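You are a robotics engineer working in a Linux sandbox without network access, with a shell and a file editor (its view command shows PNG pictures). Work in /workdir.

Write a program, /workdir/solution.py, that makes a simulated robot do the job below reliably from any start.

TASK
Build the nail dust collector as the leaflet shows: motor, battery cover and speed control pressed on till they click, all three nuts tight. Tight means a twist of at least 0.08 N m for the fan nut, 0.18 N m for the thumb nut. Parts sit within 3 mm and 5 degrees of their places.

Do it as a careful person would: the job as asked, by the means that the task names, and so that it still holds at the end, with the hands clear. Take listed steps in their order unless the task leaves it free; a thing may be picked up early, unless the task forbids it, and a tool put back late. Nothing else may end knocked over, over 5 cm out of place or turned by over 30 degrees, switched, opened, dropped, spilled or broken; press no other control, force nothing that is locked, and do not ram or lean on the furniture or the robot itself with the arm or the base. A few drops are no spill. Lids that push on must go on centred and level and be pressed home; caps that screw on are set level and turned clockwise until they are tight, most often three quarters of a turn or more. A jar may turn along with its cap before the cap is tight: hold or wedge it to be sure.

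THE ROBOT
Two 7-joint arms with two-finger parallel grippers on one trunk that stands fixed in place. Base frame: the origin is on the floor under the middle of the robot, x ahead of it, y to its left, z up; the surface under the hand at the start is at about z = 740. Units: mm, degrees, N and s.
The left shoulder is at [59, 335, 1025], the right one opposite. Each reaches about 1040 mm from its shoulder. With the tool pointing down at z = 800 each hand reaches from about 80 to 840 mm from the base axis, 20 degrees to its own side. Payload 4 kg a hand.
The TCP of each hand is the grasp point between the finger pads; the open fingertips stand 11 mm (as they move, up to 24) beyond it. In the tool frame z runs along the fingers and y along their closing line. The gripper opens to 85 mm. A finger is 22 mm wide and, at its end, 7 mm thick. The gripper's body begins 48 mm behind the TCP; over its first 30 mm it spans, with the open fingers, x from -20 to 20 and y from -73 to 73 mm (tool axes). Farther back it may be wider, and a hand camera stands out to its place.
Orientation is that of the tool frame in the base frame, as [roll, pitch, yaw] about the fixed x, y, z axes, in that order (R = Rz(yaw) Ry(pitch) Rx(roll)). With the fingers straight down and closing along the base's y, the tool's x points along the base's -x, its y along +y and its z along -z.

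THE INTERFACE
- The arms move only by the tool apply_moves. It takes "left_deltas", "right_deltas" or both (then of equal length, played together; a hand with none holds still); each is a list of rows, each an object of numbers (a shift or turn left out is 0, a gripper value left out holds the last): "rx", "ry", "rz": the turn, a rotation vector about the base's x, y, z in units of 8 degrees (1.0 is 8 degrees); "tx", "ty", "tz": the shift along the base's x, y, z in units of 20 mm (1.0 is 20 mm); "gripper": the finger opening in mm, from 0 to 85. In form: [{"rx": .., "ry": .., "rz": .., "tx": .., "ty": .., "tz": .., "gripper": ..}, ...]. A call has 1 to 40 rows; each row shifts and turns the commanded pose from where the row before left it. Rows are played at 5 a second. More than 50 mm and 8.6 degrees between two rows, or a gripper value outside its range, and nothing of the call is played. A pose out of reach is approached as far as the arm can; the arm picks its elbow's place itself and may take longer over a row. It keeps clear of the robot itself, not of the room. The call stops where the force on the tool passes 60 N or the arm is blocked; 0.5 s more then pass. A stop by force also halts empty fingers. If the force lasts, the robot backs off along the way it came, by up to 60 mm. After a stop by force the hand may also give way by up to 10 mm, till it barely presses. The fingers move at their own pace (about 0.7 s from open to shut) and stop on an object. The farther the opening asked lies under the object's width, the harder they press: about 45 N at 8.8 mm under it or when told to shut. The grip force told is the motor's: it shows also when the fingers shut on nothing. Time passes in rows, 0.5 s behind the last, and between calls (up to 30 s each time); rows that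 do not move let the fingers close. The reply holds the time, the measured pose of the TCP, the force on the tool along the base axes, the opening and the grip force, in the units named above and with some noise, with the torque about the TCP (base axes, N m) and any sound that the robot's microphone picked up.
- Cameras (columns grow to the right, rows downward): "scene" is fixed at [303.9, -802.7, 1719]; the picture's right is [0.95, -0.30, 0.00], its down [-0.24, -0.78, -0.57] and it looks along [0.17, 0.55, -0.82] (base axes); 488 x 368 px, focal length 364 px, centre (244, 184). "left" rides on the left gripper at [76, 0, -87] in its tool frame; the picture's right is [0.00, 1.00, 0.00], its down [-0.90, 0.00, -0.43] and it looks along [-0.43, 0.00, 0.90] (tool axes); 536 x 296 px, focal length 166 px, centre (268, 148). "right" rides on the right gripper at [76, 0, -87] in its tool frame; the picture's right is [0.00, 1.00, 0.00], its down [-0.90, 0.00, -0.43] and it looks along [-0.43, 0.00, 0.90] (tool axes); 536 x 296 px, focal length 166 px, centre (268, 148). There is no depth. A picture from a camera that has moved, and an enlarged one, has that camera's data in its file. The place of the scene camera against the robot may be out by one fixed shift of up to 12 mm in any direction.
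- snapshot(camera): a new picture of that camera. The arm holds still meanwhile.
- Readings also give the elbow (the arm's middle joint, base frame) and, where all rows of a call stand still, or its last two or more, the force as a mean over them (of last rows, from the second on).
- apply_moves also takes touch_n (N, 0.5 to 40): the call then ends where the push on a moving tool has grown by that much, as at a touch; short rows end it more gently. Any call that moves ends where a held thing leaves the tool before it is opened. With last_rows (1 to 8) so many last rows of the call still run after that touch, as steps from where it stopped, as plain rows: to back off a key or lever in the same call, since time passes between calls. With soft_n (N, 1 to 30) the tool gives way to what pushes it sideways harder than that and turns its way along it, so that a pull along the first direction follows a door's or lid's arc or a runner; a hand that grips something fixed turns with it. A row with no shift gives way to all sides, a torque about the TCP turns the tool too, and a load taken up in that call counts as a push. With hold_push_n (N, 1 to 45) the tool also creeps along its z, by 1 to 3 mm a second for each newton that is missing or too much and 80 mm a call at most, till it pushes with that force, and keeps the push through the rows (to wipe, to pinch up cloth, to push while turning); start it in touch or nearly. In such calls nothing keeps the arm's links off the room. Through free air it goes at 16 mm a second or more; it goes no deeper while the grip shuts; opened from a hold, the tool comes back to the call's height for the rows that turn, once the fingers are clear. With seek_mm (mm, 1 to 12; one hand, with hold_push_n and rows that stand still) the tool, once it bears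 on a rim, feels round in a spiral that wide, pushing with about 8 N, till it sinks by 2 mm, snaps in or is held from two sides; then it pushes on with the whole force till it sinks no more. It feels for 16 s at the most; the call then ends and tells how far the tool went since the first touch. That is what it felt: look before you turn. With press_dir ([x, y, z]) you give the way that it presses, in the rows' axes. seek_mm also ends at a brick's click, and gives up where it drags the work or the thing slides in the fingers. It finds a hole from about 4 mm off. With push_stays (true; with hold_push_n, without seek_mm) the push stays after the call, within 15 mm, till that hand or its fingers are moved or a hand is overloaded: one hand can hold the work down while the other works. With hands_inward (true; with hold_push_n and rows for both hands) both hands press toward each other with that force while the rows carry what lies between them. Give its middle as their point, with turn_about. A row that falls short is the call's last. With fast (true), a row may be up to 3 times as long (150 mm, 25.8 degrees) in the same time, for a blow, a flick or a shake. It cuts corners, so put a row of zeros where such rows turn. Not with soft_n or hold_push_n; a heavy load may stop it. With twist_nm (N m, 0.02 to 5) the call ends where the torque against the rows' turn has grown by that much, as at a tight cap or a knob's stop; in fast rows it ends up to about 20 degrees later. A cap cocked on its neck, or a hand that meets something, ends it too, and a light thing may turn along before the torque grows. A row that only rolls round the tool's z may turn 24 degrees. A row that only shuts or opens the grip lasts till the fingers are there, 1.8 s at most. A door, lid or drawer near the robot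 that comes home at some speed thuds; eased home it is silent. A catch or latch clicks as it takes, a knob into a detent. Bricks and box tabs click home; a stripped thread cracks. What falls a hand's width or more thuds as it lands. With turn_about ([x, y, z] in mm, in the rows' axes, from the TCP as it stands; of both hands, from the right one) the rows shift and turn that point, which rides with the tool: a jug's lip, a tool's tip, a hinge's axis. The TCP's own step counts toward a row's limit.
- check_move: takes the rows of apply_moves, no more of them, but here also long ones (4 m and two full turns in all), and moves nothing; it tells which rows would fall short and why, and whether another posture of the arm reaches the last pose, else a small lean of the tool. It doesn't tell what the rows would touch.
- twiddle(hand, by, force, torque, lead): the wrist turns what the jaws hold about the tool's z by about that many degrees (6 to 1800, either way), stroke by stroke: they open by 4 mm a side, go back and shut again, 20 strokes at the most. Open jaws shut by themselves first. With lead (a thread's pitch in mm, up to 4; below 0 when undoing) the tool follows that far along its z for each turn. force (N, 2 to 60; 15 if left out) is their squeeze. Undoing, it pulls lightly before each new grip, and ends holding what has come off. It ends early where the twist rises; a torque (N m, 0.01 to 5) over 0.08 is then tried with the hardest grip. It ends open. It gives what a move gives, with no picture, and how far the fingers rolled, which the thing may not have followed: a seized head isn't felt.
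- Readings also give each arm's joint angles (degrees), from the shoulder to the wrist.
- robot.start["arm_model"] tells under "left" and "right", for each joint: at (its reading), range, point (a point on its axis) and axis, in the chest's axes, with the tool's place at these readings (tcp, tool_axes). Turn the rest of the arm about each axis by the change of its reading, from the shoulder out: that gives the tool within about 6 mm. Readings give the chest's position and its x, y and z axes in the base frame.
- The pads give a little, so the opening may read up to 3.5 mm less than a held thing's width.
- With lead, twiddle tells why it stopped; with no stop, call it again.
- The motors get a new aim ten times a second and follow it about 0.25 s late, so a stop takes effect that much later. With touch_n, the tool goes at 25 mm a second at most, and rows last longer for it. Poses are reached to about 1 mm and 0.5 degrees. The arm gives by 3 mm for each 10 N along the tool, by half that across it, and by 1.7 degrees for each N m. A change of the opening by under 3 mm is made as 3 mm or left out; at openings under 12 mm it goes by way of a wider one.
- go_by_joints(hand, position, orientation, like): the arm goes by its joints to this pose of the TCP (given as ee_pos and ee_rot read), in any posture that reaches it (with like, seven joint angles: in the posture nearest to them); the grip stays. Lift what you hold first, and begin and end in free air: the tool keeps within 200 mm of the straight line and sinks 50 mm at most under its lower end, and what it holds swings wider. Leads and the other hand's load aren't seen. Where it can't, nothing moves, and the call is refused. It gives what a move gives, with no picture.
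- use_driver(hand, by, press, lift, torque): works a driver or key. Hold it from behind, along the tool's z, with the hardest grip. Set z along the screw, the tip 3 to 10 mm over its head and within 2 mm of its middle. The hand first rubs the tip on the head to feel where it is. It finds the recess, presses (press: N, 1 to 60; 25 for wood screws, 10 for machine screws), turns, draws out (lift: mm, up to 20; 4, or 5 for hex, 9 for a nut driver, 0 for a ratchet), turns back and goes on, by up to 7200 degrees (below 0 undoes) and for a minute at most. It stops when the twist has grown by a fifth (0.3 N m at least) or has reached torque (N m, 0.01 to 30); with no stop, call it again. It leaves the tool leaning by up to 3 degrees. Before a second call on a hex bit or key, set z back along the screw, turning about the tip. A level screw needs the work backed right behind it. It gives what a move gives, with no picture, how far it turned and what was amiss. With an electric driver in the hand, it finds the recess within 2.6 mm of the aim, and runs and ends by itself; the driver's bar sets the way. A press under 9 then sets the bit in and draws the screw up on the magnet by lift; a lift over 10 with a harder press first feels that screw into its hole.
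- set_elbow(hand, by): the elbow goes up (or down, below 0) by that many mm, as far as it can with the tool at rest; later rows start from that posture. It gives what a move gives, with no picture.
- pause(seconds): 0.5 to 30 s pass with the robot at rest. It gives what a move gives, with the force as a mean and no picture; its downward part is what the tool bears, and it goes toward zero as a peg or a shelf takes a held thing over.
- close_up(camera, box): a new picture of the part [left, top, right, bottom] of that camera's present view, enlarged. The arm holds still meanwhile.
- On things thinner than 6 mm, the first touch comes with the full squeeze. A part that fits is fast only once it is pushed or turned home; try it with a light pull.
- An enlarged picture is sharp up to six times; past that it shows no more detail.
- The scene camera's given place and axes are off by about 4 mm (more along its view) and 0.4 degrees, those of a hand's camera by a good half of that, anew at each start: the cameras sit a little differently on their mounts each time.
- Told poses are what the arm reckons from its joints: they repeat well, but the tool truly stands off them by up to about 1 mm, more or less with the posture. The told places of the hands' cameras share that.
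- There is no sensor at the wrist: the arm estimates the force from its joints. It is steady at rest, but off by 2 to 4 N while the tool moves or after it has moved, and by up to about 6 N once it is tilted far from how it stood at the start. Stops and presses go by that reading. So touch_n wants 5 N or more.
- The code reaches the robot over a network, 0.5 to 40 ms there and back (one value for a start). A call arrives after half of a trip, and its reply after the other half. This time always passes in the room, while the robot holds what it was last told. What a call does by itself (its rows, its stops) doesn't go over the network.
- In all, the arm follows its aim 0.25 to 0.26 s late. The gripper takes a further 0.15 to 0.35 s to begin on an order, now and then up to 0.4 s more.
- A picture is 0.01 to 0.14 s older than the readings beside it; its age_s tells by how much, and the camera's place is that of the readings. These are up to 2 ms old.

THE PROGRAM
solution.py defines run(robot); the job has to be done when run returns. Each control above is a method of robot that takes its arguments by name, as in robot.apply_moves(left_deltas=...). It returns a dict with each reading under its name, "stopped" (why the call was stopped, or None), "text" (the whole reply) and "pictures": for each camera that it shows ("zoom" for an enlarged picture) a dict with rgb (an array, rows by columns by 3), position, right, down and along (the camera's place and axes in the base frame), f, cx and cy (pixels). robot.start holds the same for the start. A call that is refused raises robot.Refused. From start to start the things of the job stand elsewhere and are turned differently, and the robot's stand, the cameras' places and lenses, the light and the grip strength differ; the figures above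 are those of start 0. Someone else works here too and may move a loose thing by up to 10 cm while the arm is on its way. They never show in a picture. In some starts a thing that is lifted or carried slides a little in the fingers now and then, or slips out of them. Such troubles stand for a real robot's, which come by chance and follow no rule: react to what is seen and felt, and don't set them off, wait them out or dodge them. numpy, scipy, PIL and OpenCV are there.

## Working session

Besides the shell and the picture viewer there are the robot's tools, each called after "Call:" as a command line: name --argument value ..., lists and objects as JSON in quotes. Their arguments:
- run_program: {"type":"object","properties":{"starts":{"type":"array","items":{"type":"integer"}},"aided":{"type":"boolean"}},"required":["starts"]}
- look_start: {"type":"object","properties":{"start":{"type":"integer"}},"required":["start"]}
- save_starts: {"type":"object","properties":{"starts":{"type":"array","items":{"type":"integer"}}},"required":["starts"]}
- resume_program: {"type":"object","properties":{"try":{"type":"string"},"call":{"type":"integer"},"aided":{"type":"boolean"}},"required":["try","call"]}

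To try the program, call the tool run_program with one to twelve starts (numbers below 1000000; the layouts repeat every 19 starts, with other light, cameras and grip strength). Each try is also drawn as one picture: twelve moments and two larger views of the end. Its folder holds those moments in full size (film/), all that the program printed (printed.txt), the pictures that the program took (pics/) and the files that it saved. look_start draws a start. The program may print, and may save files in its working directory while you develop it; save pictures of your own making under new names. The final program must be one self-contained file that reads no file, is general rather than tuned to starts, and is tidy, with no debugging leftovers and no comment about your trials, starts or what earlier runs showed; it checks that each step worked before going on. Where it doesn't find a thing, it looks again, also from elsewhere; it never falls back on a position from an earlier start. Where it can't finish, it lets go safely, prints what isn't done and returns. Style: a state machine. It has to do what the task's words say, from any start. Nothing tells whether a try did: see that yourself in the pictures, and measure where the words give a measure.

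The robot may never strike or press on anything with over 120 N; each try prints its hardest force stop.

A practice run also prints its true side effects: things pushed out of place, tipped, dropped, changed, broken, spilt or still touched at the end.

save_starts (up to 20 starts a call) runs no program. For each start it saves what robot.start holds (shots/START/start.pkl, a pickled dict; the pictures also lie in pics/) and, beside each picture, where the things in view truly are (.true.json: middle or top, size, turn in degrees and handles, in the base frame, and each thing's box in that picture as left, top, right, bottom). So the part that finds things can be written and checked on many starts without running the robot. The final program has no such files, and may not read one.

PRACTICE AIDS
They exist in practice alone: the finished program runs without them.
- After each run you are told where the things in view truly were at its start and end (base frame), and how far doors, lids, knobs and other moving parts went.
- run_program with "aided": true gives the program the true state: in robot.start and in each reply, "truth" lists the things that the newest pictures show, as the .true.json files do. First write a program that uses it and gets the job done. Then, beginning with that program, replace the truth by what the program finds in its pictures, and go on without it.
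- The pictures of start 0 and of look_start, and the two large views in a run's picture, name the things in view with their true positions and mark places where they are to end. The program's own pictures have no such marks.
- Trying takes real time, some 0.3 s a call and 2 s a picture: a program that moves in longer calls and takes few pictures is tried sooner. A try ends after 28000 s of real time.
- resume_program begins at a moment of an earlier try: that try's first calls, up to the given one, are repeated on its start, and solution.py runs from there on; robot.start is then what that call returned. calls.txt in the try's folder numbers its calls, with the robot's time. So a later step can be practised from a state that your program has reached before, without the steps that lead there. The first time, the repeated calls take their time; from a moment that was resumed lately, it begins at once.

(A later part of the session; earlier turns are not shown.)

View /workdir/runs/049_start71/film.png

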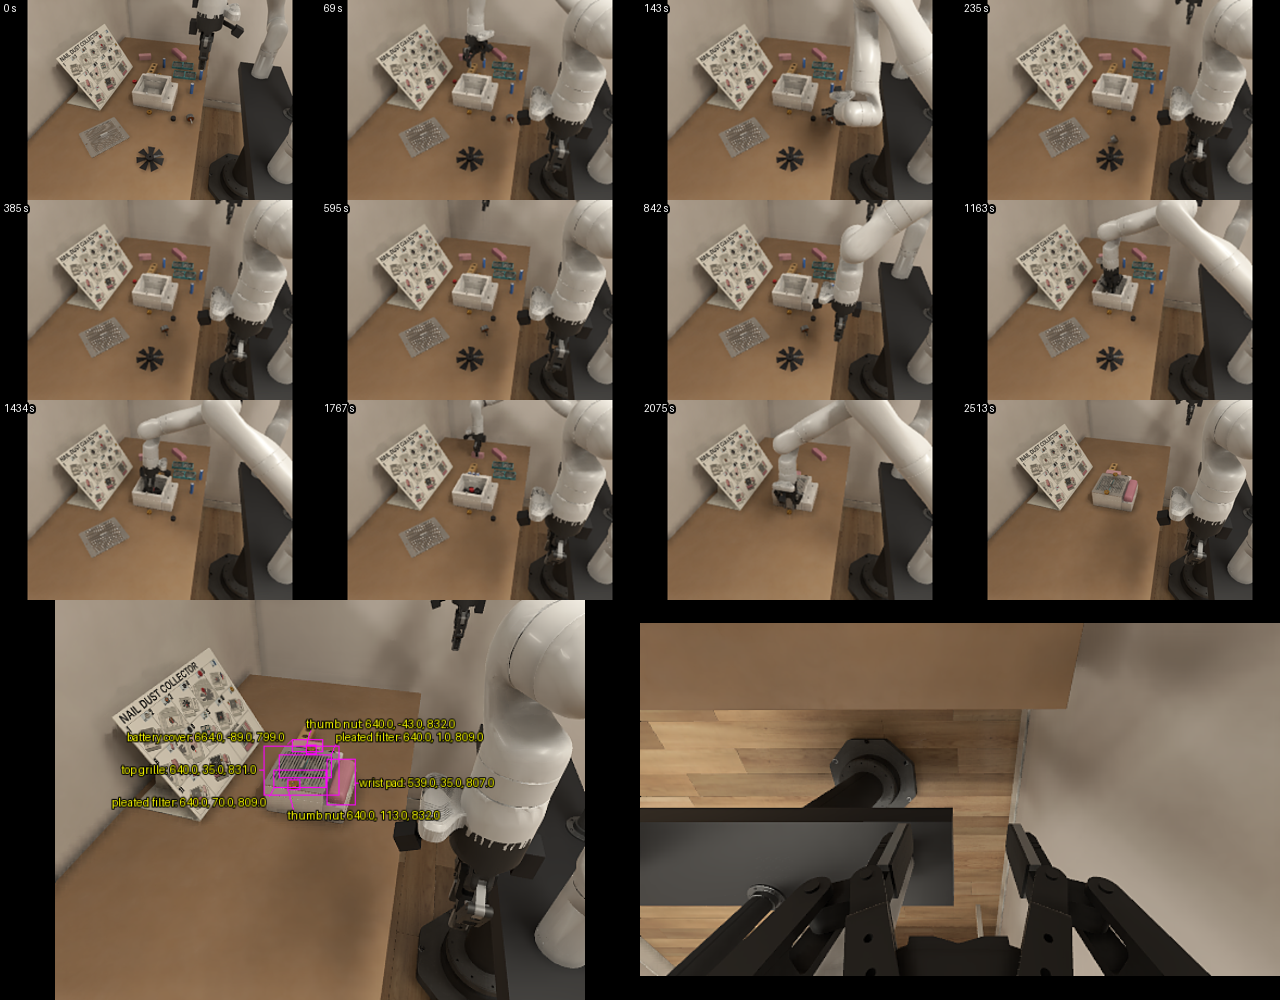

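View /workdir/runs/049_start66/film.png

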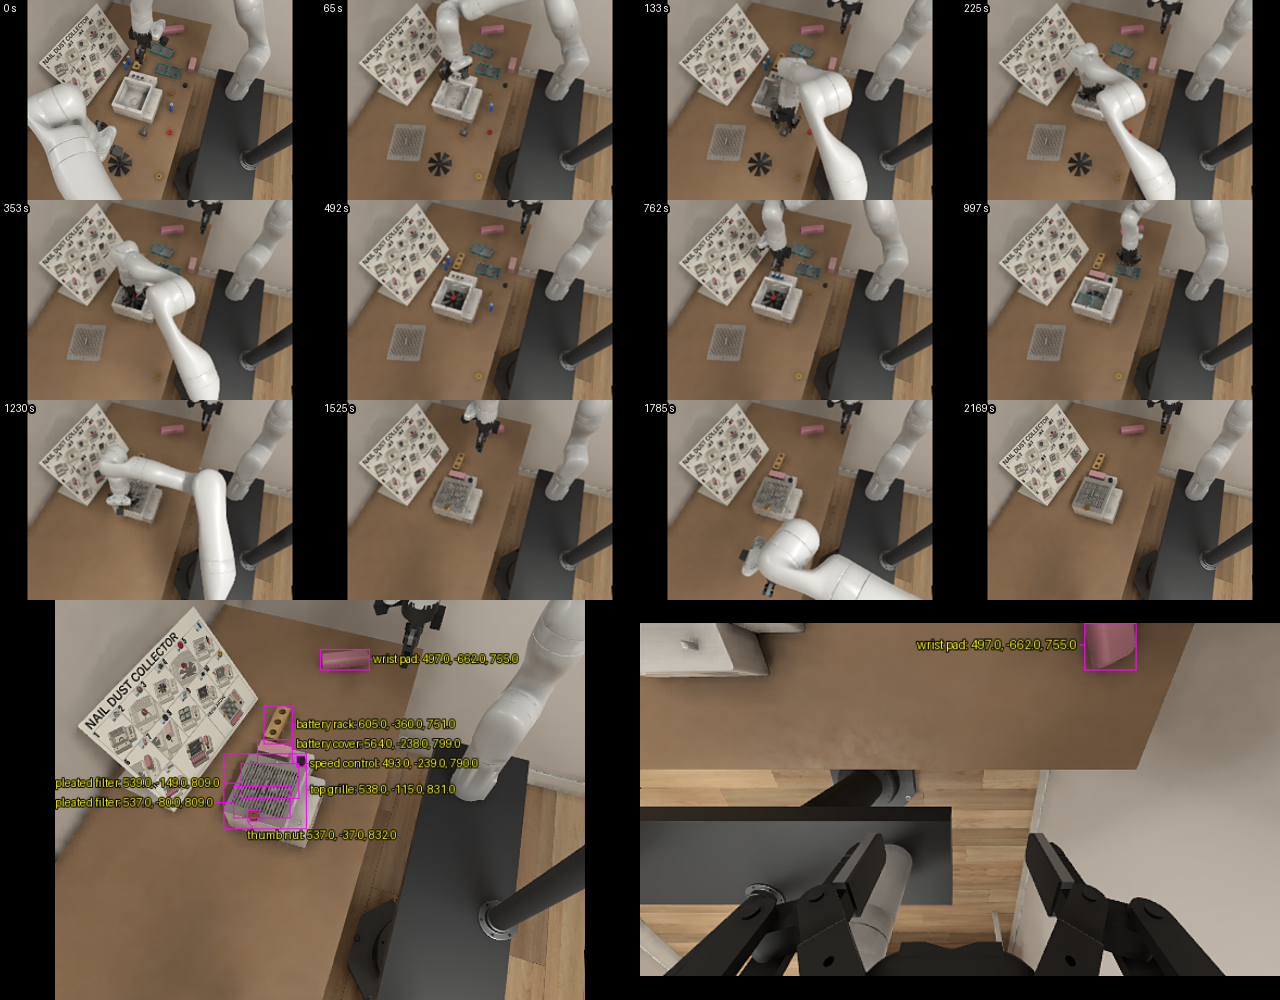

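View /workdir/runs/049_start73/film.png

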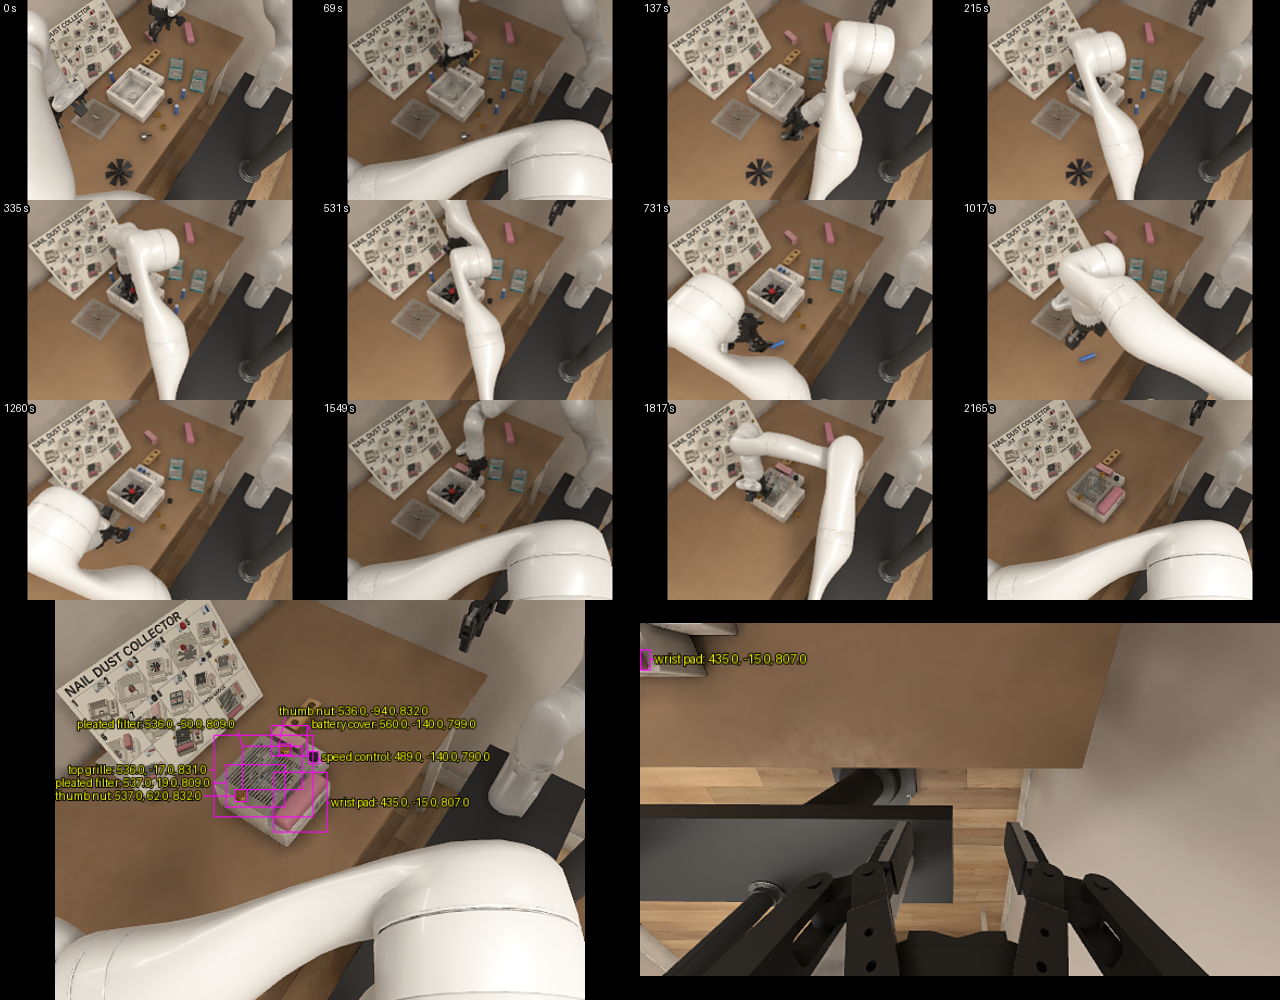

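```bash
cd /workdir && cat src/f_job.py
```

```text
# ----------------------------------------------------------------------------
# The job
# ----------------------------------------------------------------------------

State = enum.Enum("State", "SURVEY CALIBRATE PLAN EXAMINE SIGHT APPROACH GRASP CARRY SET_DOWN INSERT "
                           "SCREW RELEASE TAMP RETAKE CHECK RECOVER RESUME FINISH END")

SURVEY_HEIGHT = TABLE + 430
STATIONS = ((420, 250), (730, 200), (730, -400), (420, -400))
MORE_STATIONS = ((600, -620), (330, -80), (760, -100), (600, 420), (840, -420), (300, -600), (840, 200))
MOST_TRIES = 40
SCREW_PUSH = 14


def ring_search():
    """Level offsets to try, from the middle outward."""
    return [np.zeros(3), *level(np.vstack([ring(0.9, 6), ring(1.8, 10)]), 0)]


def nudge(attempt):
    """A small level offset, another one for each attempt."""
    return rot_z(137 * attempt)[:, 0] * 0.5 * bool(attempt)


class Job:
    """The state machine; each state is a method that returns the next state."""

    def __init__(self, robot):
        self.ear = Ear()
        self.arms = [Arm(robot, name, self.ear) for name in HANDS]
        self.world = World()
        self.views = []
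        self.move = None
        self.first_seat = None
        self.thread_left = 0.0
        self.came_down_at = 0.0
        self.presses = 0
        self.tries = 0
        self.reason = "too many tries"

    def run(self):
        state = State.SURVEY
        while state is not State.END and self.tries < MOST_TRIES + 12:
            try:
                state = getattr(self, state.name.lower())()
            except (Trouble, ValueError, cv2.error) as trouble:
                print(f"{state.name.lower()}: {trouble}")
                if isinstance(trouble, Slipped):
                    self.move.part.pose = self.arm.pose @ self.move.grasp.inverse()
                elif self.move:
                    self.move.arm.failed.append((self.move.part.pose @ self.move.grasp).R)
                self.tries += 1
                self.reason = str(trouble)
                state = State.RECOVER if self.tries < MOST_TRIES + 8 else State.FINISH
        left = [step.kind.name for step in STEPS[self.world.done:]]
        print(f"Not done: {', '.join(left)} ({self.reason})." if left else "The dust collector is built.")

    # Moving about ------------------------------------------------------------

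    def held(self):
        """The part in the hand, brought to its present pose, or None."""
        if not self.arm.held_width:
            return None
        self.move.part.pose = self.arm.pose @ self.move.grasp.inverse()
        return self.move.part

    def goal(self):
        """Where the part of the present move is to go."""
        return self.world.housing.pose @ self.move.goal if self.move.final else self.move.goal

    def safe_height(self, *tools):
        """The height at which the hand, turned like these poses, passes over all things with what it holds."""
        part, hang = self.held(), 25.0
        for tool in tools if part else ():
            hang = max(hang, tool.p[2] - Body(part.shape, tool @ self.move.grasp.inverse()).bottom)
        return self.world.ceiling(but=part) + hang

    def travel(self, arm, goal):
        """Takes a hand to above the goal: over all things, and round the leaflet."""
        height = self.safe_height(arm.command, goal)
        over = goal.at_height(max(goal.p[2], height))
        leaflet = self.world.first(LEAFLET)
        front = leaflet.pose.p[0] - 10 if leaflet else math.inf

        def in_front(pose):
            beyond = pose.p[0] - front - max(pose.p[2] - height, 0)
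            return pose.shifted(vec(-beyond, 0, 0)) if beyond > 5 else pose

        arm.rise(height)
        if in_front(arm.command) is not arm.command:
            arm.glide(in_front(arm.command))
        arm.jump(in_front(over))
        if in_front(over) is not over:
            arm.glide(over)

    def park(self, arm):
        berth = Pose((300, math.copysign(480, arm.kinematics.shoulder[1]), TABLE + 260), tool_down(0))
        if norm(arm.command.p - berth.p) > 20:
            self.travel(arm, berth)

    def employ(self, arm):
        """Makes way for this arm."""
        for other in self.arms:
            if other is not arm:
                self.park(other)
        self.arm = arm

    def employ_nearest(self, point):
        self.employ(min(self.arms, key=lambda arm: norm((arm.kinematics.shoulder[:2] - point[:2]))))

    def put_back(self):
        """Changes the present move to one that sets the part down on a free spot."""
        move = self.move
        as_held = [(0.0, move.grasp, resting(move.part.kind, move.goal.R))]
        instead = plan_set_down(self.world, self.arm, self.held(), as_held, lambda pose: 0.0)
        if instead is None:
            raise Trouble(f"there was no room to set the {move.part.kind.name} down")
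        self.move = instead
        return State.CARRY

    def take_as_flipped(self):
        """Notes that the held part is on its head."""
        move, flip = self.move, self.move.part.kind.flip
        grasp = flip @ move.grasp
        move.grasp = Grasp(grasp.p, grasp.R, move.grasp.width)
        move.goal, self.first_seat, move.part.fallen = move.goal @ flip, self.first_seat @ flip, True

    def press_home(self):
        """Bears down ever harder till the catch takes, and works against the arm's giving way sideways."""
        arm, shifted = self.arm, np.zeros(3)
        touch = Pose(arm.pose.p, arm.command.R)
        for force in (12, 19, 26, 33, 39, 45, 45):
            if not self.ear.latched:
                shift = (touch.p - arm.pose.p) * vec(1, 1, 0)
                arm.push(force, shift, to_rotvec(touch.R @ arm.pose.R.T))
                shifted += shift
        arm.push(3, -shifted, to_rotvec(touch.R @ arm.command.R.T))
        self.presses = 0 if self.ear.latched else self.presses + 1

    def stud_holds(self):
        """Whether what the present nut goes on is fast; the motor can be levered out of its catch."""
        return self.ear.latched or self.move.part.kind is not FAN_NUT

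    def relatch(self, over_nut):
        """Presses the motor home again from beside its nut, through the roots of the fan's blades."""
        arm, (opening, height) = self.arm, FAN.shoulder
        print("the fan motor has come loose")
        fan = next(thing for thing in self.world.things() if thing.kind is FAN)
        down = fan.pose.p[2] + height + fingertip(opening)
        arm.grip(opening)
        arm.trim(Pose(over_nut, arm.command.R))
        arm.line(arm.command.at_height(down - 6), step=2.5, touch=6)
        if arm.pose.p[2] > down + 5:
            raise Trouble("the fingers did not get past the fan's hub")
        self.press_home()
        arm.line(arm.command.at_height(over_nut[2]), step=4)

    # Looking -----------------------------------------------------------------

    def view_from(self, spot):
        """Takes a view of the table from high above a spot, by the nearer hand."""
        self.employ_nearest(spot)
        R = tool_down(0, 11)
        self.travel(self.arm, Pose(vec(*spot, SURVEY_HEIGHT) - R @ CAMERA.p, R))
        self.views.append(self.arm.overview())
        if self.world.calibrated:
            self.world.review(self.views[-1])

    def look_round(self, point):
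        """Takes stock of what lies about a point under the hand."""
        view = self.arm.look(level(ring(170, 8, point[:2]), TABLE))
        self.world.review(view, self.held())
        self.world.discover([view], SURE)

    def locate(self, thing, play):
        """Fits a thing that should be under the hand, within that play of its pose."""
        view = self.arm.look(thing.cloud, max(play[:3]) + 4)
        self.held()
        return view, fit([view], thing, self.world.things(but=thing), play)

    def locate_housing(self):
        """Makes sure of the housing's pose from above it, unless too much of it is hidden."""
        housing = self.world.housing
        _, found = self.locate(housing, housing.play(8, 3))
        if found.seen < 0.08:
            return
        if found.support < 0.68:
            housing.pose = self.locate(housing, housing.play(25, 8))[1].pose
            found = max(found, self.locate(housing, housing.play(8, 3))[1], key=lambda other: other.support)
        housing.pose = found.pose
        if found.support < 0.5:
            self.world.lose(housing)
            raise Trouble("the housing was not where it had been")

    def seat_in_hand(self, searching):
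        """The pose in the tool frame at which the held part is seen; far from the expected one if clearly so."""
        self.arm.settle()
        part, tool = self.held(), self.arm.pose
        view = self.arm.look(part.cloud[np.linalg.norm(part.cloud - tool.p, axis=1) < 95], 10)
        pose = tool @ self.first_seat if searching else part.pose
        spin = spin_of_fan(view, pose, tool) if part.kind is FAN else Pose()
        part = Thing(part.kind, pose @ spin)
        found = fit([view], part, [], (1.2, 0.6, 1.2, 0, 2, 0), tool)
        far = fit([view], part, [], (9, 0.6, 9, 0, 16, 0), tool) if searching else found
        return tool.inverse() @ (far if far.support > found.support + 0.1 else found).pose @ spin.inverse()

    def follow_slide(self):
        """Corrects the grasp if the part has slid in the fingers; returns by how much it has turned."""
        seat, grasp = self.seat_in_hand(True), self.move.grasp
        slide = seat @ self.first_seat.inverse()
        turn = norm(to_rotvec(slide.R))
        if turn < 2.5:
            slide = Pose(slide.p * (np.abs(slide.p) > 1.5))
        if norm(slide.p) > 2.3 or turn >= 2.5:
            print(f"the {self.move.part.kind.name} has slid in the fingers")
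            corrected = grasp @ slide.inverse()
            grasp.p, grasp.R, self.first_seat = corrected.p, orthonormal(corrected.R), seat
        return turn

    def axis_of_nut(self, foot):
        """Rolls the open hand back by half a turn and finds the nut from both sides, so that the errors cancel."""
        nut, points = self.move.part, []
        for turn in (0, -180):
            if turn:
                self.arm.roll(turn)
            nut.pose = self.goal().at_height(foot)
            _, found = self.locate(nut, nut.play(2, 0))
            points += [found.pose.p] if found.support > 0.5 else []
        return np.mean(points, 0) if len(points) == 2 else None

    # States ------------------------------------------------------------------

    def survey(self):
        """Looks for what is lacking: where it was last, then all over the table."""
        world, self.views = self.world, []
        needed = (HOUSING, world.step.kind) if world.calibrated else (HOUSING,)
        if world.calibrated and world.lost_at is not None:
            self.view_from(world.lost_at[:2])
            world.discover(self.views, SURE)
            if not world.lacking():
                return State.PLAN
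        for spots in [STATIONS] + [[spot] for spot in MORE_STATIONS]:
            for spot in spots:
                self.view_from(spot)
            world.discover(self.views, SURE)
            world.discover(self.views, LIKELY)
            world.lost_at = None
            if world.calibrated and world.housing:
                world.guess(self.views)
            if all(map(world.first, needed)):
                return State.PLAN if world.calibrated else State.CALIBRATE
        kind = next(kind for kind in needed if not world.first(kind))
        world.known, world.dismissed = [], []
        self.tries += MOST_TRIES // 2
        raise Trouble(f"the {kind.name} was not found")

    def calibrate(self):
        """Each hand looks at the housing from three sides to learn how its camera sits."""
        world, housing = self.world, self.world.housing
        centre = housing.pose(vec(-25, -35, 40))
        for arm in sorted(self.arms, key=lambda arm: arm is not self.arm):
            self.employ(arm)
            views, arm.lens.mount = [], CAMERA
            for turn in (-120, 0, 120):
                R = tool_down(arm.kinematics.azimuth(centre) + turn)
                tool = Pose(centre + UP * 150 - 15 * R[:, 0], R)
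                self.travel(arm, arm.kinematics.within_reach(tool, centre) or tool)
                views.append(arm.look(housing.cloud, 16))
            found = calibrate(views, housing, world.things(but=housing))
            if found.support < 0.55:
                arm.lens.mount = CAMERA
                world.dismiss(housing)
                raise Trouble("the housing looked different from different sides")
            housing.pose = found.pose
        world.calibrated = True
        world.discover(self.views, SURE)
        world.area = ConvexHull(np.vstack([t.cloud[:, :2] for t in world.known if t.kind is not LEAFLET]))
        world.discover(self.views, LIKELY)
        return State.PLAN

    def plan(self):
        """Chooses the next move for the present step."""
        world, self.move = self.world, None
        self.tries += 1
        if world.done == len(STEPS) or self.tries > MOST_TRIES:
            return State.FINISH
        if world.lost_at is not None or not (world.calibrated and world.housing and world.first(world.step.kind)):
            return State.SURVEY
        if any(part.in_doubt for part in world.loose):
            return State.EXAMINE
        self.move = plan_move(world, self.arms, self.arm)
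        if self.move is None:
            world.lose(world.first(world.step.kind))
            raise Trouble(f"there was no room to take the {world.step.kind.name}")
        self.employ(self.move.arm)
        if self.move.final and norm((self.move.part.pose.p - self.goal().p)[:2]) < 3:
            return State.RESUME
        blocks_view = self.move.final and self.move.part.shape.radius > 60
        return State.SIGHT if blocks_view else State.APPROACH

    def examine(self):
        """Looks from three sides at a part that may have fallen, to tell how it lies."""
        world, views = self.world, []
        part = next(part for part in world.loose if part.in_doubt)
        self.employ_nearest(part.middle)
        self.arm.grip(85)
        for tool in vantages(world, self.arm, part):
            self.travel(self.arm, tool)
            views.append(self.arm.look(part.middle + level(ring(part.shape.radius, 8), 0), 30))
        found = make_out(views, part, world.things(but=part)) if views else None
        if found is None:
            world.dismiss(part)
            raise Trouble(f"what seemed to be the {part.kind.name} could not be made out")
        part.in_doubt, part.pose = norm(found.middle - part.middle) > 30, found.pose
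        return State.PLAN

    def sight(self):
        """Looks at the place before a part that would hide it is in the hand."""
        self.travel(self.arm, self.goal() @ self.move.grasp)
        self.locate_housing()
        return State.APPROACH

    def approach(self):
        """Goes over the part and makes sure that it and its neighbours are still there."""
        part, before = self.move.part, set(self.world.known)
        self.travel(self.arm, part.pose @ self.move.grasp)
        self.look_round(part.pose.p)
        return State.GRASP if set(self.world.known) == before else State.PLAN

    def grasp(self):
        """Looks closely at the part and at what stands near the fingers' way, and takes it."""
        world, arm, part, grasp = self.world, self.arm, self.move.part, self.move.grasp
        hand = Body(hand_shape(grasp.opening), part.pose @ grasp)
        closing = hand.pose.R[:, 1]
        away = (UP - closing * closing[2]) / (1 - closing[2] ** 2)
        clear = part.top + 8 - hand.bottom
        arm.lower(hand.pose.shifted(away * (clear + 15)), grasp.opening)
        for thing in [t for t in world.loose if t is not part and hand.gap([t]) < 8] + [part]:
            view, found = self.locate(thing, thing.play(6, 7))
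            if found.seen > 0.2 and found.support > 0.35:
                thing.pose = found.pose
            elif found.seen > 0.2 and thing is part:
                world.lose(part)
                raise Trouble(f"the {part.kind.name} was not where it had been seen")
        if part.kind is BATTERY and part.fallen and shows_minus(view, part):
            part.pose = part.pose @ BATTERY.flip
            return State.PLAN
        tool = part.pose @ grasp
        if room_for(arm, tool, grasp.opening, world.things(but=part)) < part.least_room - 1.5:
            return State.PLAN
        arm.lower(tool.shifted(away * clear))
        arm.lower(tool)
        arm.hold(grasp.width)
        grasp.p = grasp(tool.inverse()(arm.pose.p) * vec(1, 0, 1))
        self.first_seat = self.seat_in_hand(False)
        arm.line(arm.command.raised(clear), step=12)
        return State.CARRY

    def carry(self):
        """Takes the part to above its goal; a nut arrives wound back for its first stroke."""
        world, arm, move = self.world, self.arm, self.move
        wind = STROKE / 2 if move.final and world.step.screws else 0.0
        self.travel(arm, self.goal() @ upright(0, 0, 0, -wind) @ move.grasp)
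        if wind:
            arm.roll(-wind)
        if move.final:
            self.locate_housing()
            return State.INSERT
        self.look_round(move.goal.p)
        hand = Body(hand_shape(move.grasp.opening), move.goal @ move.grasp)
        if min(body.gap(world.things(but=move.part)) for body in (hand, Body(move.part.shape, move.goal))) < 2:
            raise Trouble("the spot on the table was taken")
        return State.SET_DOWN

    def set_down(self):
        """Rests the part on the table by feel and lets go of it.

        Where it bears too high or too low, and did so on the last spot too, it has slid in the fingers.
        """
        world, arm, move = self.world, self.arm, self.move
        world.shunned.append(Thing(move.part.kind, move.goal))
        arm.line((move.goal @ move.grasp).raised(85), step=25)
        touched = arm.line((move.goal @ move.grasp).raised(22), step=5, touch=10)
        if not touched:
            self.follow_slide()
            touched = arm.line((move.goal @ move.grasp).raised(-30), step=2, touch=6)
        before, self.came_down_at = self.came_down_at, arm.pose.p[2] - (move.goal @ move.grasp).p[2]
        slid = abs(self.came_down_at) > 6
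        if not touched or slid and abs(self.came_down_at - before) > 5:
            raise Trouble("the part did not come down on the table")
        arm.let_go(move.grasp.opening)
        world.shunned.pop()
        move.part.fallen |= slid
        move.part.pose, move.part.in_doubt, self.came_down_at = move.goal, move.part.fallen, 0.0
        arm.line(arm.command.raised(70), step=12)
        return State.PLAN

    def insert(self):
        """Lowers the part till it bears; where that is on a rim, it tries again beside."""
        arm, step = self.arm, self.world.step
        arm.lower((self.goal() @ self.move.grasp).raised(step.entry + 16))
        if self.follow_slide() >= 2.5:
            return self.put_back()
        seat = (self.goal() @ self.move.grasp).shifted(nudge(self.presses))
        self.ear.latched &= not step.clicks
        self.thread_left = step.rest
        for offset in ring_search():
            tool = seat.shifted(offset)
            arm.creep(tool.raised(step.entry + 8))
            arm.creep(tool.raised(step.entry + 4))
            if step.sinks:
                arm.line(arm.command.raised(-4), step=2, touch=6)
                return State.RELEASE
            if not arm.line(arm.command.at_height(tool.p[2] + step.rest - 12), step=2.5, touch=7):
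                raise Trouble("the part met nothing where it should rest")
            if step.rest + 3 < arm.pose.p[2] - seat.p[2] < step.entry - 4:
                arm.push(14)
            if step.screws and arm.pose.p[2] - seat.p[2] < step.rest - 3.5:
                self.take_as_flipped()
                raise Trouble(f"the {step.kind.name} found no thread")
            if arm.pose.p[2] - seat.p[2] < step.rest + min(3, (step.entry - step.rest) / 2):
                return State.SCREW if step.screws else State.RELEASE
            arm.line(arm.command.at_height(tool.p[2] + step.entry + 12), step=10)
        if step.kind is FAN_NUT and self.move.part.fallen:
            self.take_as_flipped()
        raise Trouble(f"the {step.kind.name} did not go in")

    def screw(self):
        """Turns the nut stroke by stroke till its twist has stopped the hand three times running."""
        arm, move = self.arm, self.move
        move.placed = True
        start, turns, stops = Pose(arm.pose.p, arm.command.R), 0.0, 0
        shallow = move.grasp.p[2] - move.part.kind.tips - fingertip(move.grasp.width)
        thread = self.thread_left
        for stroke in range(40):
            arm.line(arm.command.shifted(arm.bearing * SCREW_PUSH * GIVE))
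            went = arm.roll(STROKE, STROKE / 360, *((12, 0.45) if turns < thread - 2.3 else (8, 0.28)))
            stops = 0 if not arm.stopped else stops * (went < 40) + self.stud_holds()
            turns += went / 360
            self.thread_left = max(thread - turns, 0.01)
            arm.let_go(move.grasp.width + 8)
            if not self.stud_holds():
                self.relatch(start.raised(self.thread_left - thread).p)
            if stops >= (3 if turns > thread - 1.2 else 5) and self.stud_holds():
                return State.RELEASE
            if turns > thread + 3:
                break
            if stroke == 0 and went > 180:
                axis, went = self.axis_of_nut(self.goal().p[2] + self.thread_left), went - 180
                start = start if axis is None else Pose((*axis[:2], start.p[2]), start.R)
            if went:
                arm.roll(-went)
            if shallow > 1.5:
                start, shallow = start.raised(-shallow), 0.0
            arm.trim(start.raised(self.thread_left - thread))
            arm.hold(move.grasp.width)
        raise Trouble(f"the {move.part.kind.name} did not get tight")

    def release(self):
        """Lets go of the part in its place and draws the fingers off it."""
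        arm, step, move = self.arm, self.world.step, self.move
        move.placed = True
        if arm.held_width:
            if arm.force > 9:
                arm.push(3)
            arm.let_go(move.grasp.opening - (0 if step.sinks else 6))
        move.part.pose = self.goal()
        arm.line(arm.command.at_height(move.part.top + step.rest + fingertip(0) + 8), step=10)
        return State.TAMP if step.clicks or step.sinks else State.CHECK

    def tamp(self):
        """Presses on the part with the fingertips till it is down and latched."""
        arm, step = self.arm, self.world.step
        opening, height = step.kind.shoulder
        down = self.goal().p[2] + height + fingertip(opening)
        arm.grip(opening)
        if arm.opening > opening + 4:
            arm.line(arm.command.at_height(down - 30), step=2.5, touch=6)
            arm.let_go(self.move.grasp.opening)
            raise Trouble("something had stuck between the fingers")
        arm.line(arm.command.at_height(down - 6), step=2.5, touch=6)
        if step.clicks:
            self.press_home()
        if step.clicks and self.ear.latched or arm.pose.p[2] > down + 2:
            arm.push(15)
            arm.push(3)
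        high = arm.pose.p[2] - down
        arm.line(arm.command.at_height(self.move.part.top + fingertip(0) + 25), step=10)
        arm.grip(60)
        if step.clicks and not self.ear.latched:
            if abs(high) < 3 and self.tries < MOST_TRIES:
                return State.RETAKE
            raise Trouble(f"there was no click under the {step.kind.name}")
        if abs(high) > 3:
            raise Trouble(f"the {step.kind.name} did not go down")
        return State.CHECK

    def retake(self):
        """Lifts a part that went down without a click, to put it in anew."""
        arm, move = self.arm, self.move
        print(f"there was no click under the {move.part.kind.name}")
        self.tries += 1
        arm.grip(move.grasp.opening - 6)
        arm.lower(self.goal() @ move.grasp)
        arm.hold(move.grasp.width)
        self.first_seat = self.seat_in_hand(False)
        if arm.line(arm.command.raised(self.world.step.entry + 20), step=3, touch=6):
            raise Trouble(f"the {move.part.kind.name} was stuck")
        move.placed = False
        return State.INSERT

    def check(self):
        """Looks whether the part sits in its place."""
        world, part = self.world, self.move.part
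        self.arm.rise(self.safe_height())
        self.locate_housing()
        part.pose = self.goal()
        _, found = self.locate(part, part.play(5, 8))
        if found.support < 0.3:
            raise Trouble(f"the {part.kind.name} was not seen in its place")
        print(f"the {part.kind.name} is in")
        world.known.remove(part)
        world.done += 1
        self.tries, self.presses, self.reason = 0, 0, "too many tries"
        for arm in self.arms:
            arm.failed.clear()
        return State.PLAN

    def recover(self):
        """Gets the hand clear after a trouble, and puts back what it still holds."""
        arm, move = self.arm, self.move
        low = arm.held_width and arm.pose.p[2] < self.safe_height() - 25
        if arm.held_width and move.placed or low and arm.line(arm.command.raised(45), step=5, touch=10):
            arm.let_go(move.grasp.opening - 6)
        if arm.held_width:
            return self.put_back()
        if move and arm.opening > move.grasp.width - 5:
            arm.grip(max(arm.opening, move.grasp.opening - 6))
        arm.rise(self.safe_height())
        at_place = move and move.final and self.world.housing and norm((arm.pose.p - self.goal().p)[:2]) < 25
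        if at_place and self.tries < MOST_TRIES:
            return State.RESUME
        if move:
            self.world.lose(move.part)
        return State.PLAN

    def resume(self):
        """Looks whether the part has stayed at its place, and takes up its fastening again."""
        arm, step, move = self.arm, self.world.step, self.move
        arm.grip(move.grasp.opening)
        self.travel(arm, self.goal() @ upright(0, 0, 0, -STROKE / 2 * step.screws) @ move.grasp)
        if step.screws:
            arm.roll(-STROKE / 2)
        self.locate_housing()
        move.part.pose = self.goal().raised(step.rest / 2)
        _, found = self.locate(move.part, (0.3, 0.3, step.rest / 2 + 1, 0, 0, step.kind.turn / 2 * step.kind.round))
        if found.support < 0.5 or norm((found.pose.p - self.goal().p)[:2]) > 2.5:
            self.world.lose(move.part)
            return State.PLAN
        self.thread_left = float(np.clip(found.pose.p[2] - self.goal().p[2], 0.01, step.rest))
        self.ear.latched &= move.placed or not step.clicks
        move.part.pose, move.placed = self.goal(), True
        if not step.screws:
            arm.lower((self.goal() @ move.grasp).at_height(move.part.top + step.rest + fingertip(0) + 8))
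            return State.TAMP
        arm.lower((self.goal() @ move.grasp).raised(self.thread_left))
        arm.hold(move.grasp.width)
        return State.SCREW

    def finish(self):
        """Sets down what the hand may still hold, and takes both hands out of the way."""
        if self.arm.held_width:
            with contextlib.suppress(Trouble):
                self.arm.line(self.arm.command.at_height(TABLE), step=5, touch=6)
            self.arm.let_go(self.move.grasp.opening)
        for arm in self.arms:
            with contextlib.suppress(Trouble):
                self.park(arm)
        return State.END


def run(robot):
    Job(robot).run()
```

```bash
cd /workdir && head -5 runs/049_start73/calls.txt; awk '$0 ~ /go_by/ {print}' runs/049_start73/calls.txt | wc -l; ls runs/049_start73/pics | wc -l; ls runs/049_start73/pics | head; cat src/d_arm.py
```

```text
1 6.3 s go_by_joints
2 15.3 s go_by_joints
3 16.5 s apply_moves
4 16.5 s close_up
5 16.5 s close_up
151
504
000_left.json
000_left.png
000_right.json
000_right.png
000_scene.json
000_scene.png
006_zoom.json
006_zoom.png
007_zoom.json
007_zoom.png


# ----------------------------------------------------------------------------
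# One arm
# ----------------------------------------------------------------------------

class Trouble(Exception):
    """Something did not go as planned; the step has to be taken up anew."""


class Slipped(Trouble):
    """The part has left the fingers."""


class Refusal(Trouble):
    """The robot would not play a move."""


class FellShort(Trouble):
    """The arm could not follow a move to its end."""


STILL = {"tx": 0.0}
GIVE = 0.5  # how far the hand gives way for each newton that it bears


def as_row(shift, turn):
    return dict(zip(("tx", "ty", "tz", "rx", "ry", "rz"), map(float, [*(shift / 20), *(turn / 8)])))


class Ear:
    """Follows by their sounds whether the catches hold."""

    def __init__(self):
        self.latched = True

    def listen(self, text):
        for row in text.splitlines():
            for word in row.replace(",", " ").split() if row.startswith("heard:") else ():
                self.latched = {"snap": True, "pop": False}.get(word, self.latched)


class Arm:
    """Moves one arm and keeps its readings and its commanded pose."""

    def __init__(self, robot, name, ear):
        self.robot, self.name, self.ear = robot, name, ear
        self.kinematics = Kinematics(robot.start, name)
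        self.lens = Lens()
        self.held_width = None
        self.settled = True
        self.failed = []  # the tool's axes in the moves of this step that ended in trouble
        self.sag = 0.0  # how far the free hand hangs below its commanded pose
        self._read(robot.start)
        self.command = self.pose

    def _read(self, reply):
        def reading(key):
            return reply[f"{self.name}_{key}"]
        self.pose = Pose(reading("ee_pos"), Rotation.from_euler("xyz", reading("ee_rot"), True).as_matrix())
        self.joints = vec(*reading("joint angles"))
        self.force = float(reading("ft_force")[2])
        self.opening = float(reading("width"))
        self.stopped = str(reply.get("stopped") or "")
        self.text = reply["text"]
        self.ear.listen(self.text)

    def _call(self, control, goal, **arguments):
        try:
            self._read(control(**arguments))
        except self.robot.Refused as refusal:
            raise Refusal(f"a move was refused: {refusal}") from refusal
        self.settled = False
        fell_short = "out of reach" in self.text
        self.command = self.pose if self.stopped or fell_short else goal
        if self.held_width and ("left the tool" in self.stopped or self.opening < self.held_width - 3):
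            self.held_width = None
            raise Slipped("the part slipped out of the fingers")
        if "limit" in self.stopped or "blocked" in self.stopped:
            raise Trouble("the hand ran into something")
        if fell_short and norm(self.pose.p - goal.p) > 3:
            raise FellShort("a pose was out of reach")

    def _play(self, rows, goal, **options):
        self._call(self.robot.apply_moves, goal, **{f"{self.name}_deltas": rows}, **options)

    def line(self, goal, step=35.0, opening=None, touch=None):
        """A straight move of `step` mm a row; True if it ended at a touch."""
        start = self.command
        shift, turn = goal.p - start.p, to_rotvec(goal.R @ start.R.T)
        count = int(np.clip(math.ceil(max(norm(shift) / step, norm(turn) / 6)), 1, 40))
        row = as_row(shift / count, turn / count)
        if opening is not None:
            row["gripper"] = float(opening)
        self._play([row] * count, goal, **({"touch_n": touch} if touch else {}))
        if "on the row's line" in self.text:
            part = float((self.pose.p - start.p) @ shift / max(shift @ shift, 1e-9))
            self.command = Pose(start.p + shift * part, from_rotvec(turn * part) @ start.R)
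        return bool(self.stopped)

    def lower(self, goal, opening=None):
        """Goes down gently to a pose on the way to which nothing should be met."""
        if self.line(goal, step=5, opening=opening, touch=10):
            raise Trouble("the hand met something on its way down")

    def creep(self, goal):
        """A short way down that also takes out half of what the hand stands off its commanded pose."""
        self.sag = self.command.p[2] - self.pose.p[2]
        self.lower(goal.shifted((self.command.p - self.pose.p) * vec(0.5, 0.5, 0)))

    def trim(self, goal):
        """Brings the free hand, which is near the goal, nearer to it by what is measured."""
        self.settle()
        self.sag = self.command.p[2] - self.pose.p[2]
        self.line(Pose(self.command.p + (goal.p - self.pose.p) * vec(0.6, 0.6, 1), goal.R))

    def jump(self, goal):
        """Goes through free air to the goal, leaning if it has to: by the joints, or else straight."""
        goal = self.kinematics.within_reach(goal)
        if goal is None:
            raise Trouble("a pose was out of reach")
        for posture in self.kinematics.nearest(goal, self.joints):
            *between, last = self.kinematics.path(self.joints, posture)
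            with contextlib.suppress(Refusal):
                for tool, q in [(self.kinematics.tool(q), q) for q in between] + [(goal, last)]:
                    angles = Rotation.from_matrix(tool.R).as_euler("xyz", True)
                    self._call(self.robot.go_by_joints, tool, hand=self.name, position=tool.p.tolist(),
                               orientation=angles.tolist(), like=q.tolist())
                return
        self.line(goal, step=25)

    def glide(self, goal):
        """Goes straight through free air to the goal, leaning if it has to; at a joint's end, by the joints."""
        try:
            self.line(self.kinematics.within_reach(goal) or goal, step=25)
        except FellShort:
            self.jump(goal.raised(50))

    def rise(self, height):
        """Goes straight up to at least that height."""
        if self.command.p[2] < height - 2:
            self.glide(self.command.at_height(height))

    def grip(self, opening):
        self.held_width = None
        self._play([{"gripper": float(np.clip(opening, 0, 85))}, STILL], self.command)

    def hold(self, width):
        """Shuts the fingers firmly on a thing of that width."""
        self.sag = self.command.p[2] - self.pose.p[2]
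        self.grip(width - 10)
        if not max(width - 4.5, 2.5) < self.opening < width + 2.5:
            raise Trouble("the fingers did not close on the part")
        self.held_width = self.opening

    def let_go(self, opening):
        """Takes the load off the hand where it stands and opens the fingers."""
        self.held_width = None
        load = self.pose.p[2] + self.sag - self.command.p[2]
        self.line(self.command.shifted(-self.bearing * max(load, 0.0)))
        self.grip(opening)

    @property
    def bearing(self):
        """The way to drive the hand for a straight push; the arm gives outward under its load."""
        return -UP - 0.33 * rot_z(self.kinematics.azimuth(self.pose.p))[:, 0]

    def push(self, force, shift=np.zeros(3), turn=np.zeros(3)):
        """Bears straight down with that force for a while, and meanwhile makes a small shift and turn."""
        goal = Pose(self.command.p + shift, from_rotvec(turn) @ self.command.R)
        self._play([as_row(shift / 4, turn / 4)] * 4 + [STILL] * 3, goal,
                   hold_push_n=force, press_dir=unit(self.bearing).tolist())
        depth = self.command.p[2] - self.pose.p[2] + GIVE * max(self.force, 0.0)
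        self.command = self.command.shifted(self.bearing * depth)

    def roll(self, degrees, sink=0.0, step=24.0, twist=None):
        """Turns clockwise while sinking by that much; returns how far it turned."""
        start, count = self.command, math.ceil(abs(degrees) / step)
        row = as_row(-UP * sink / count, -UP * degrees / count)
        goal = Pose(start.p - UP * sink, rot_z(-degrees) @ start.R)
        self._play([row] * count, goal, **({"twist_nm": twist} if twist else {}))
        if not self.stopped:
            return degrees
        return degrees / 2 + wrap(start.yaw - self.pose.yaw - degrees / 2)

    def settle(self):
        """Lets the arm come to rest."""
        if not self.settled:
            self._play([STILL] * 3, self.command)
            self.settled = True

    def picture(self, box):
        self.settle()
        reply = self.robot.close_up(camera=self.name, box=[float(v) for v in box])
        self.ear.listen(reply["text"])
        return reply["pictures"]["zoom"]

    def look(self, points, margin=6.0):
        """An enlarged view of these points and that much around them."""
        self.settle()
        local = (self.pose @ CAMERA).inverse()(points)
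        depth = np.maximum(local[:, 2:], 20.0)
        pixels = np.clip(CAMERA_SIZE / 2 + CAMERA_F * local[:, :2] / depth, 0, CAMERA_SIZE)
        low, high = pixels.min(0), pixels.max(0)
        share = ((high - low + 2 * margin * CAMERA_F / np.median(depth)) / CAMERA_SIZE).max()
        half = CAMERA_SIZE * np.clip(share, 1 / 6, 1) / 2
        middle = np.clip((low + high) / 2, half, CAMERA_SIZE - half)
        picture = self.picture([*(middle - half), *(middle + half)])
        return View(picture, self.lens, self.pose.p, self.opening)

    def overview(self):
        """A sharp view of all that lies beyond the fingers, put together from four."""
        tiles = [[self.picture([x, y, x + 180, y + 99]) for x in (88, 268)] for y in (0, 99)]
        whole = dict(tiles[0][0], rgb=np.vstack([np.hstack([t["rgb"] for t in row]) for row in tiles]))
        return View(whole, self.lens, self.pose.p, self.opening)
```

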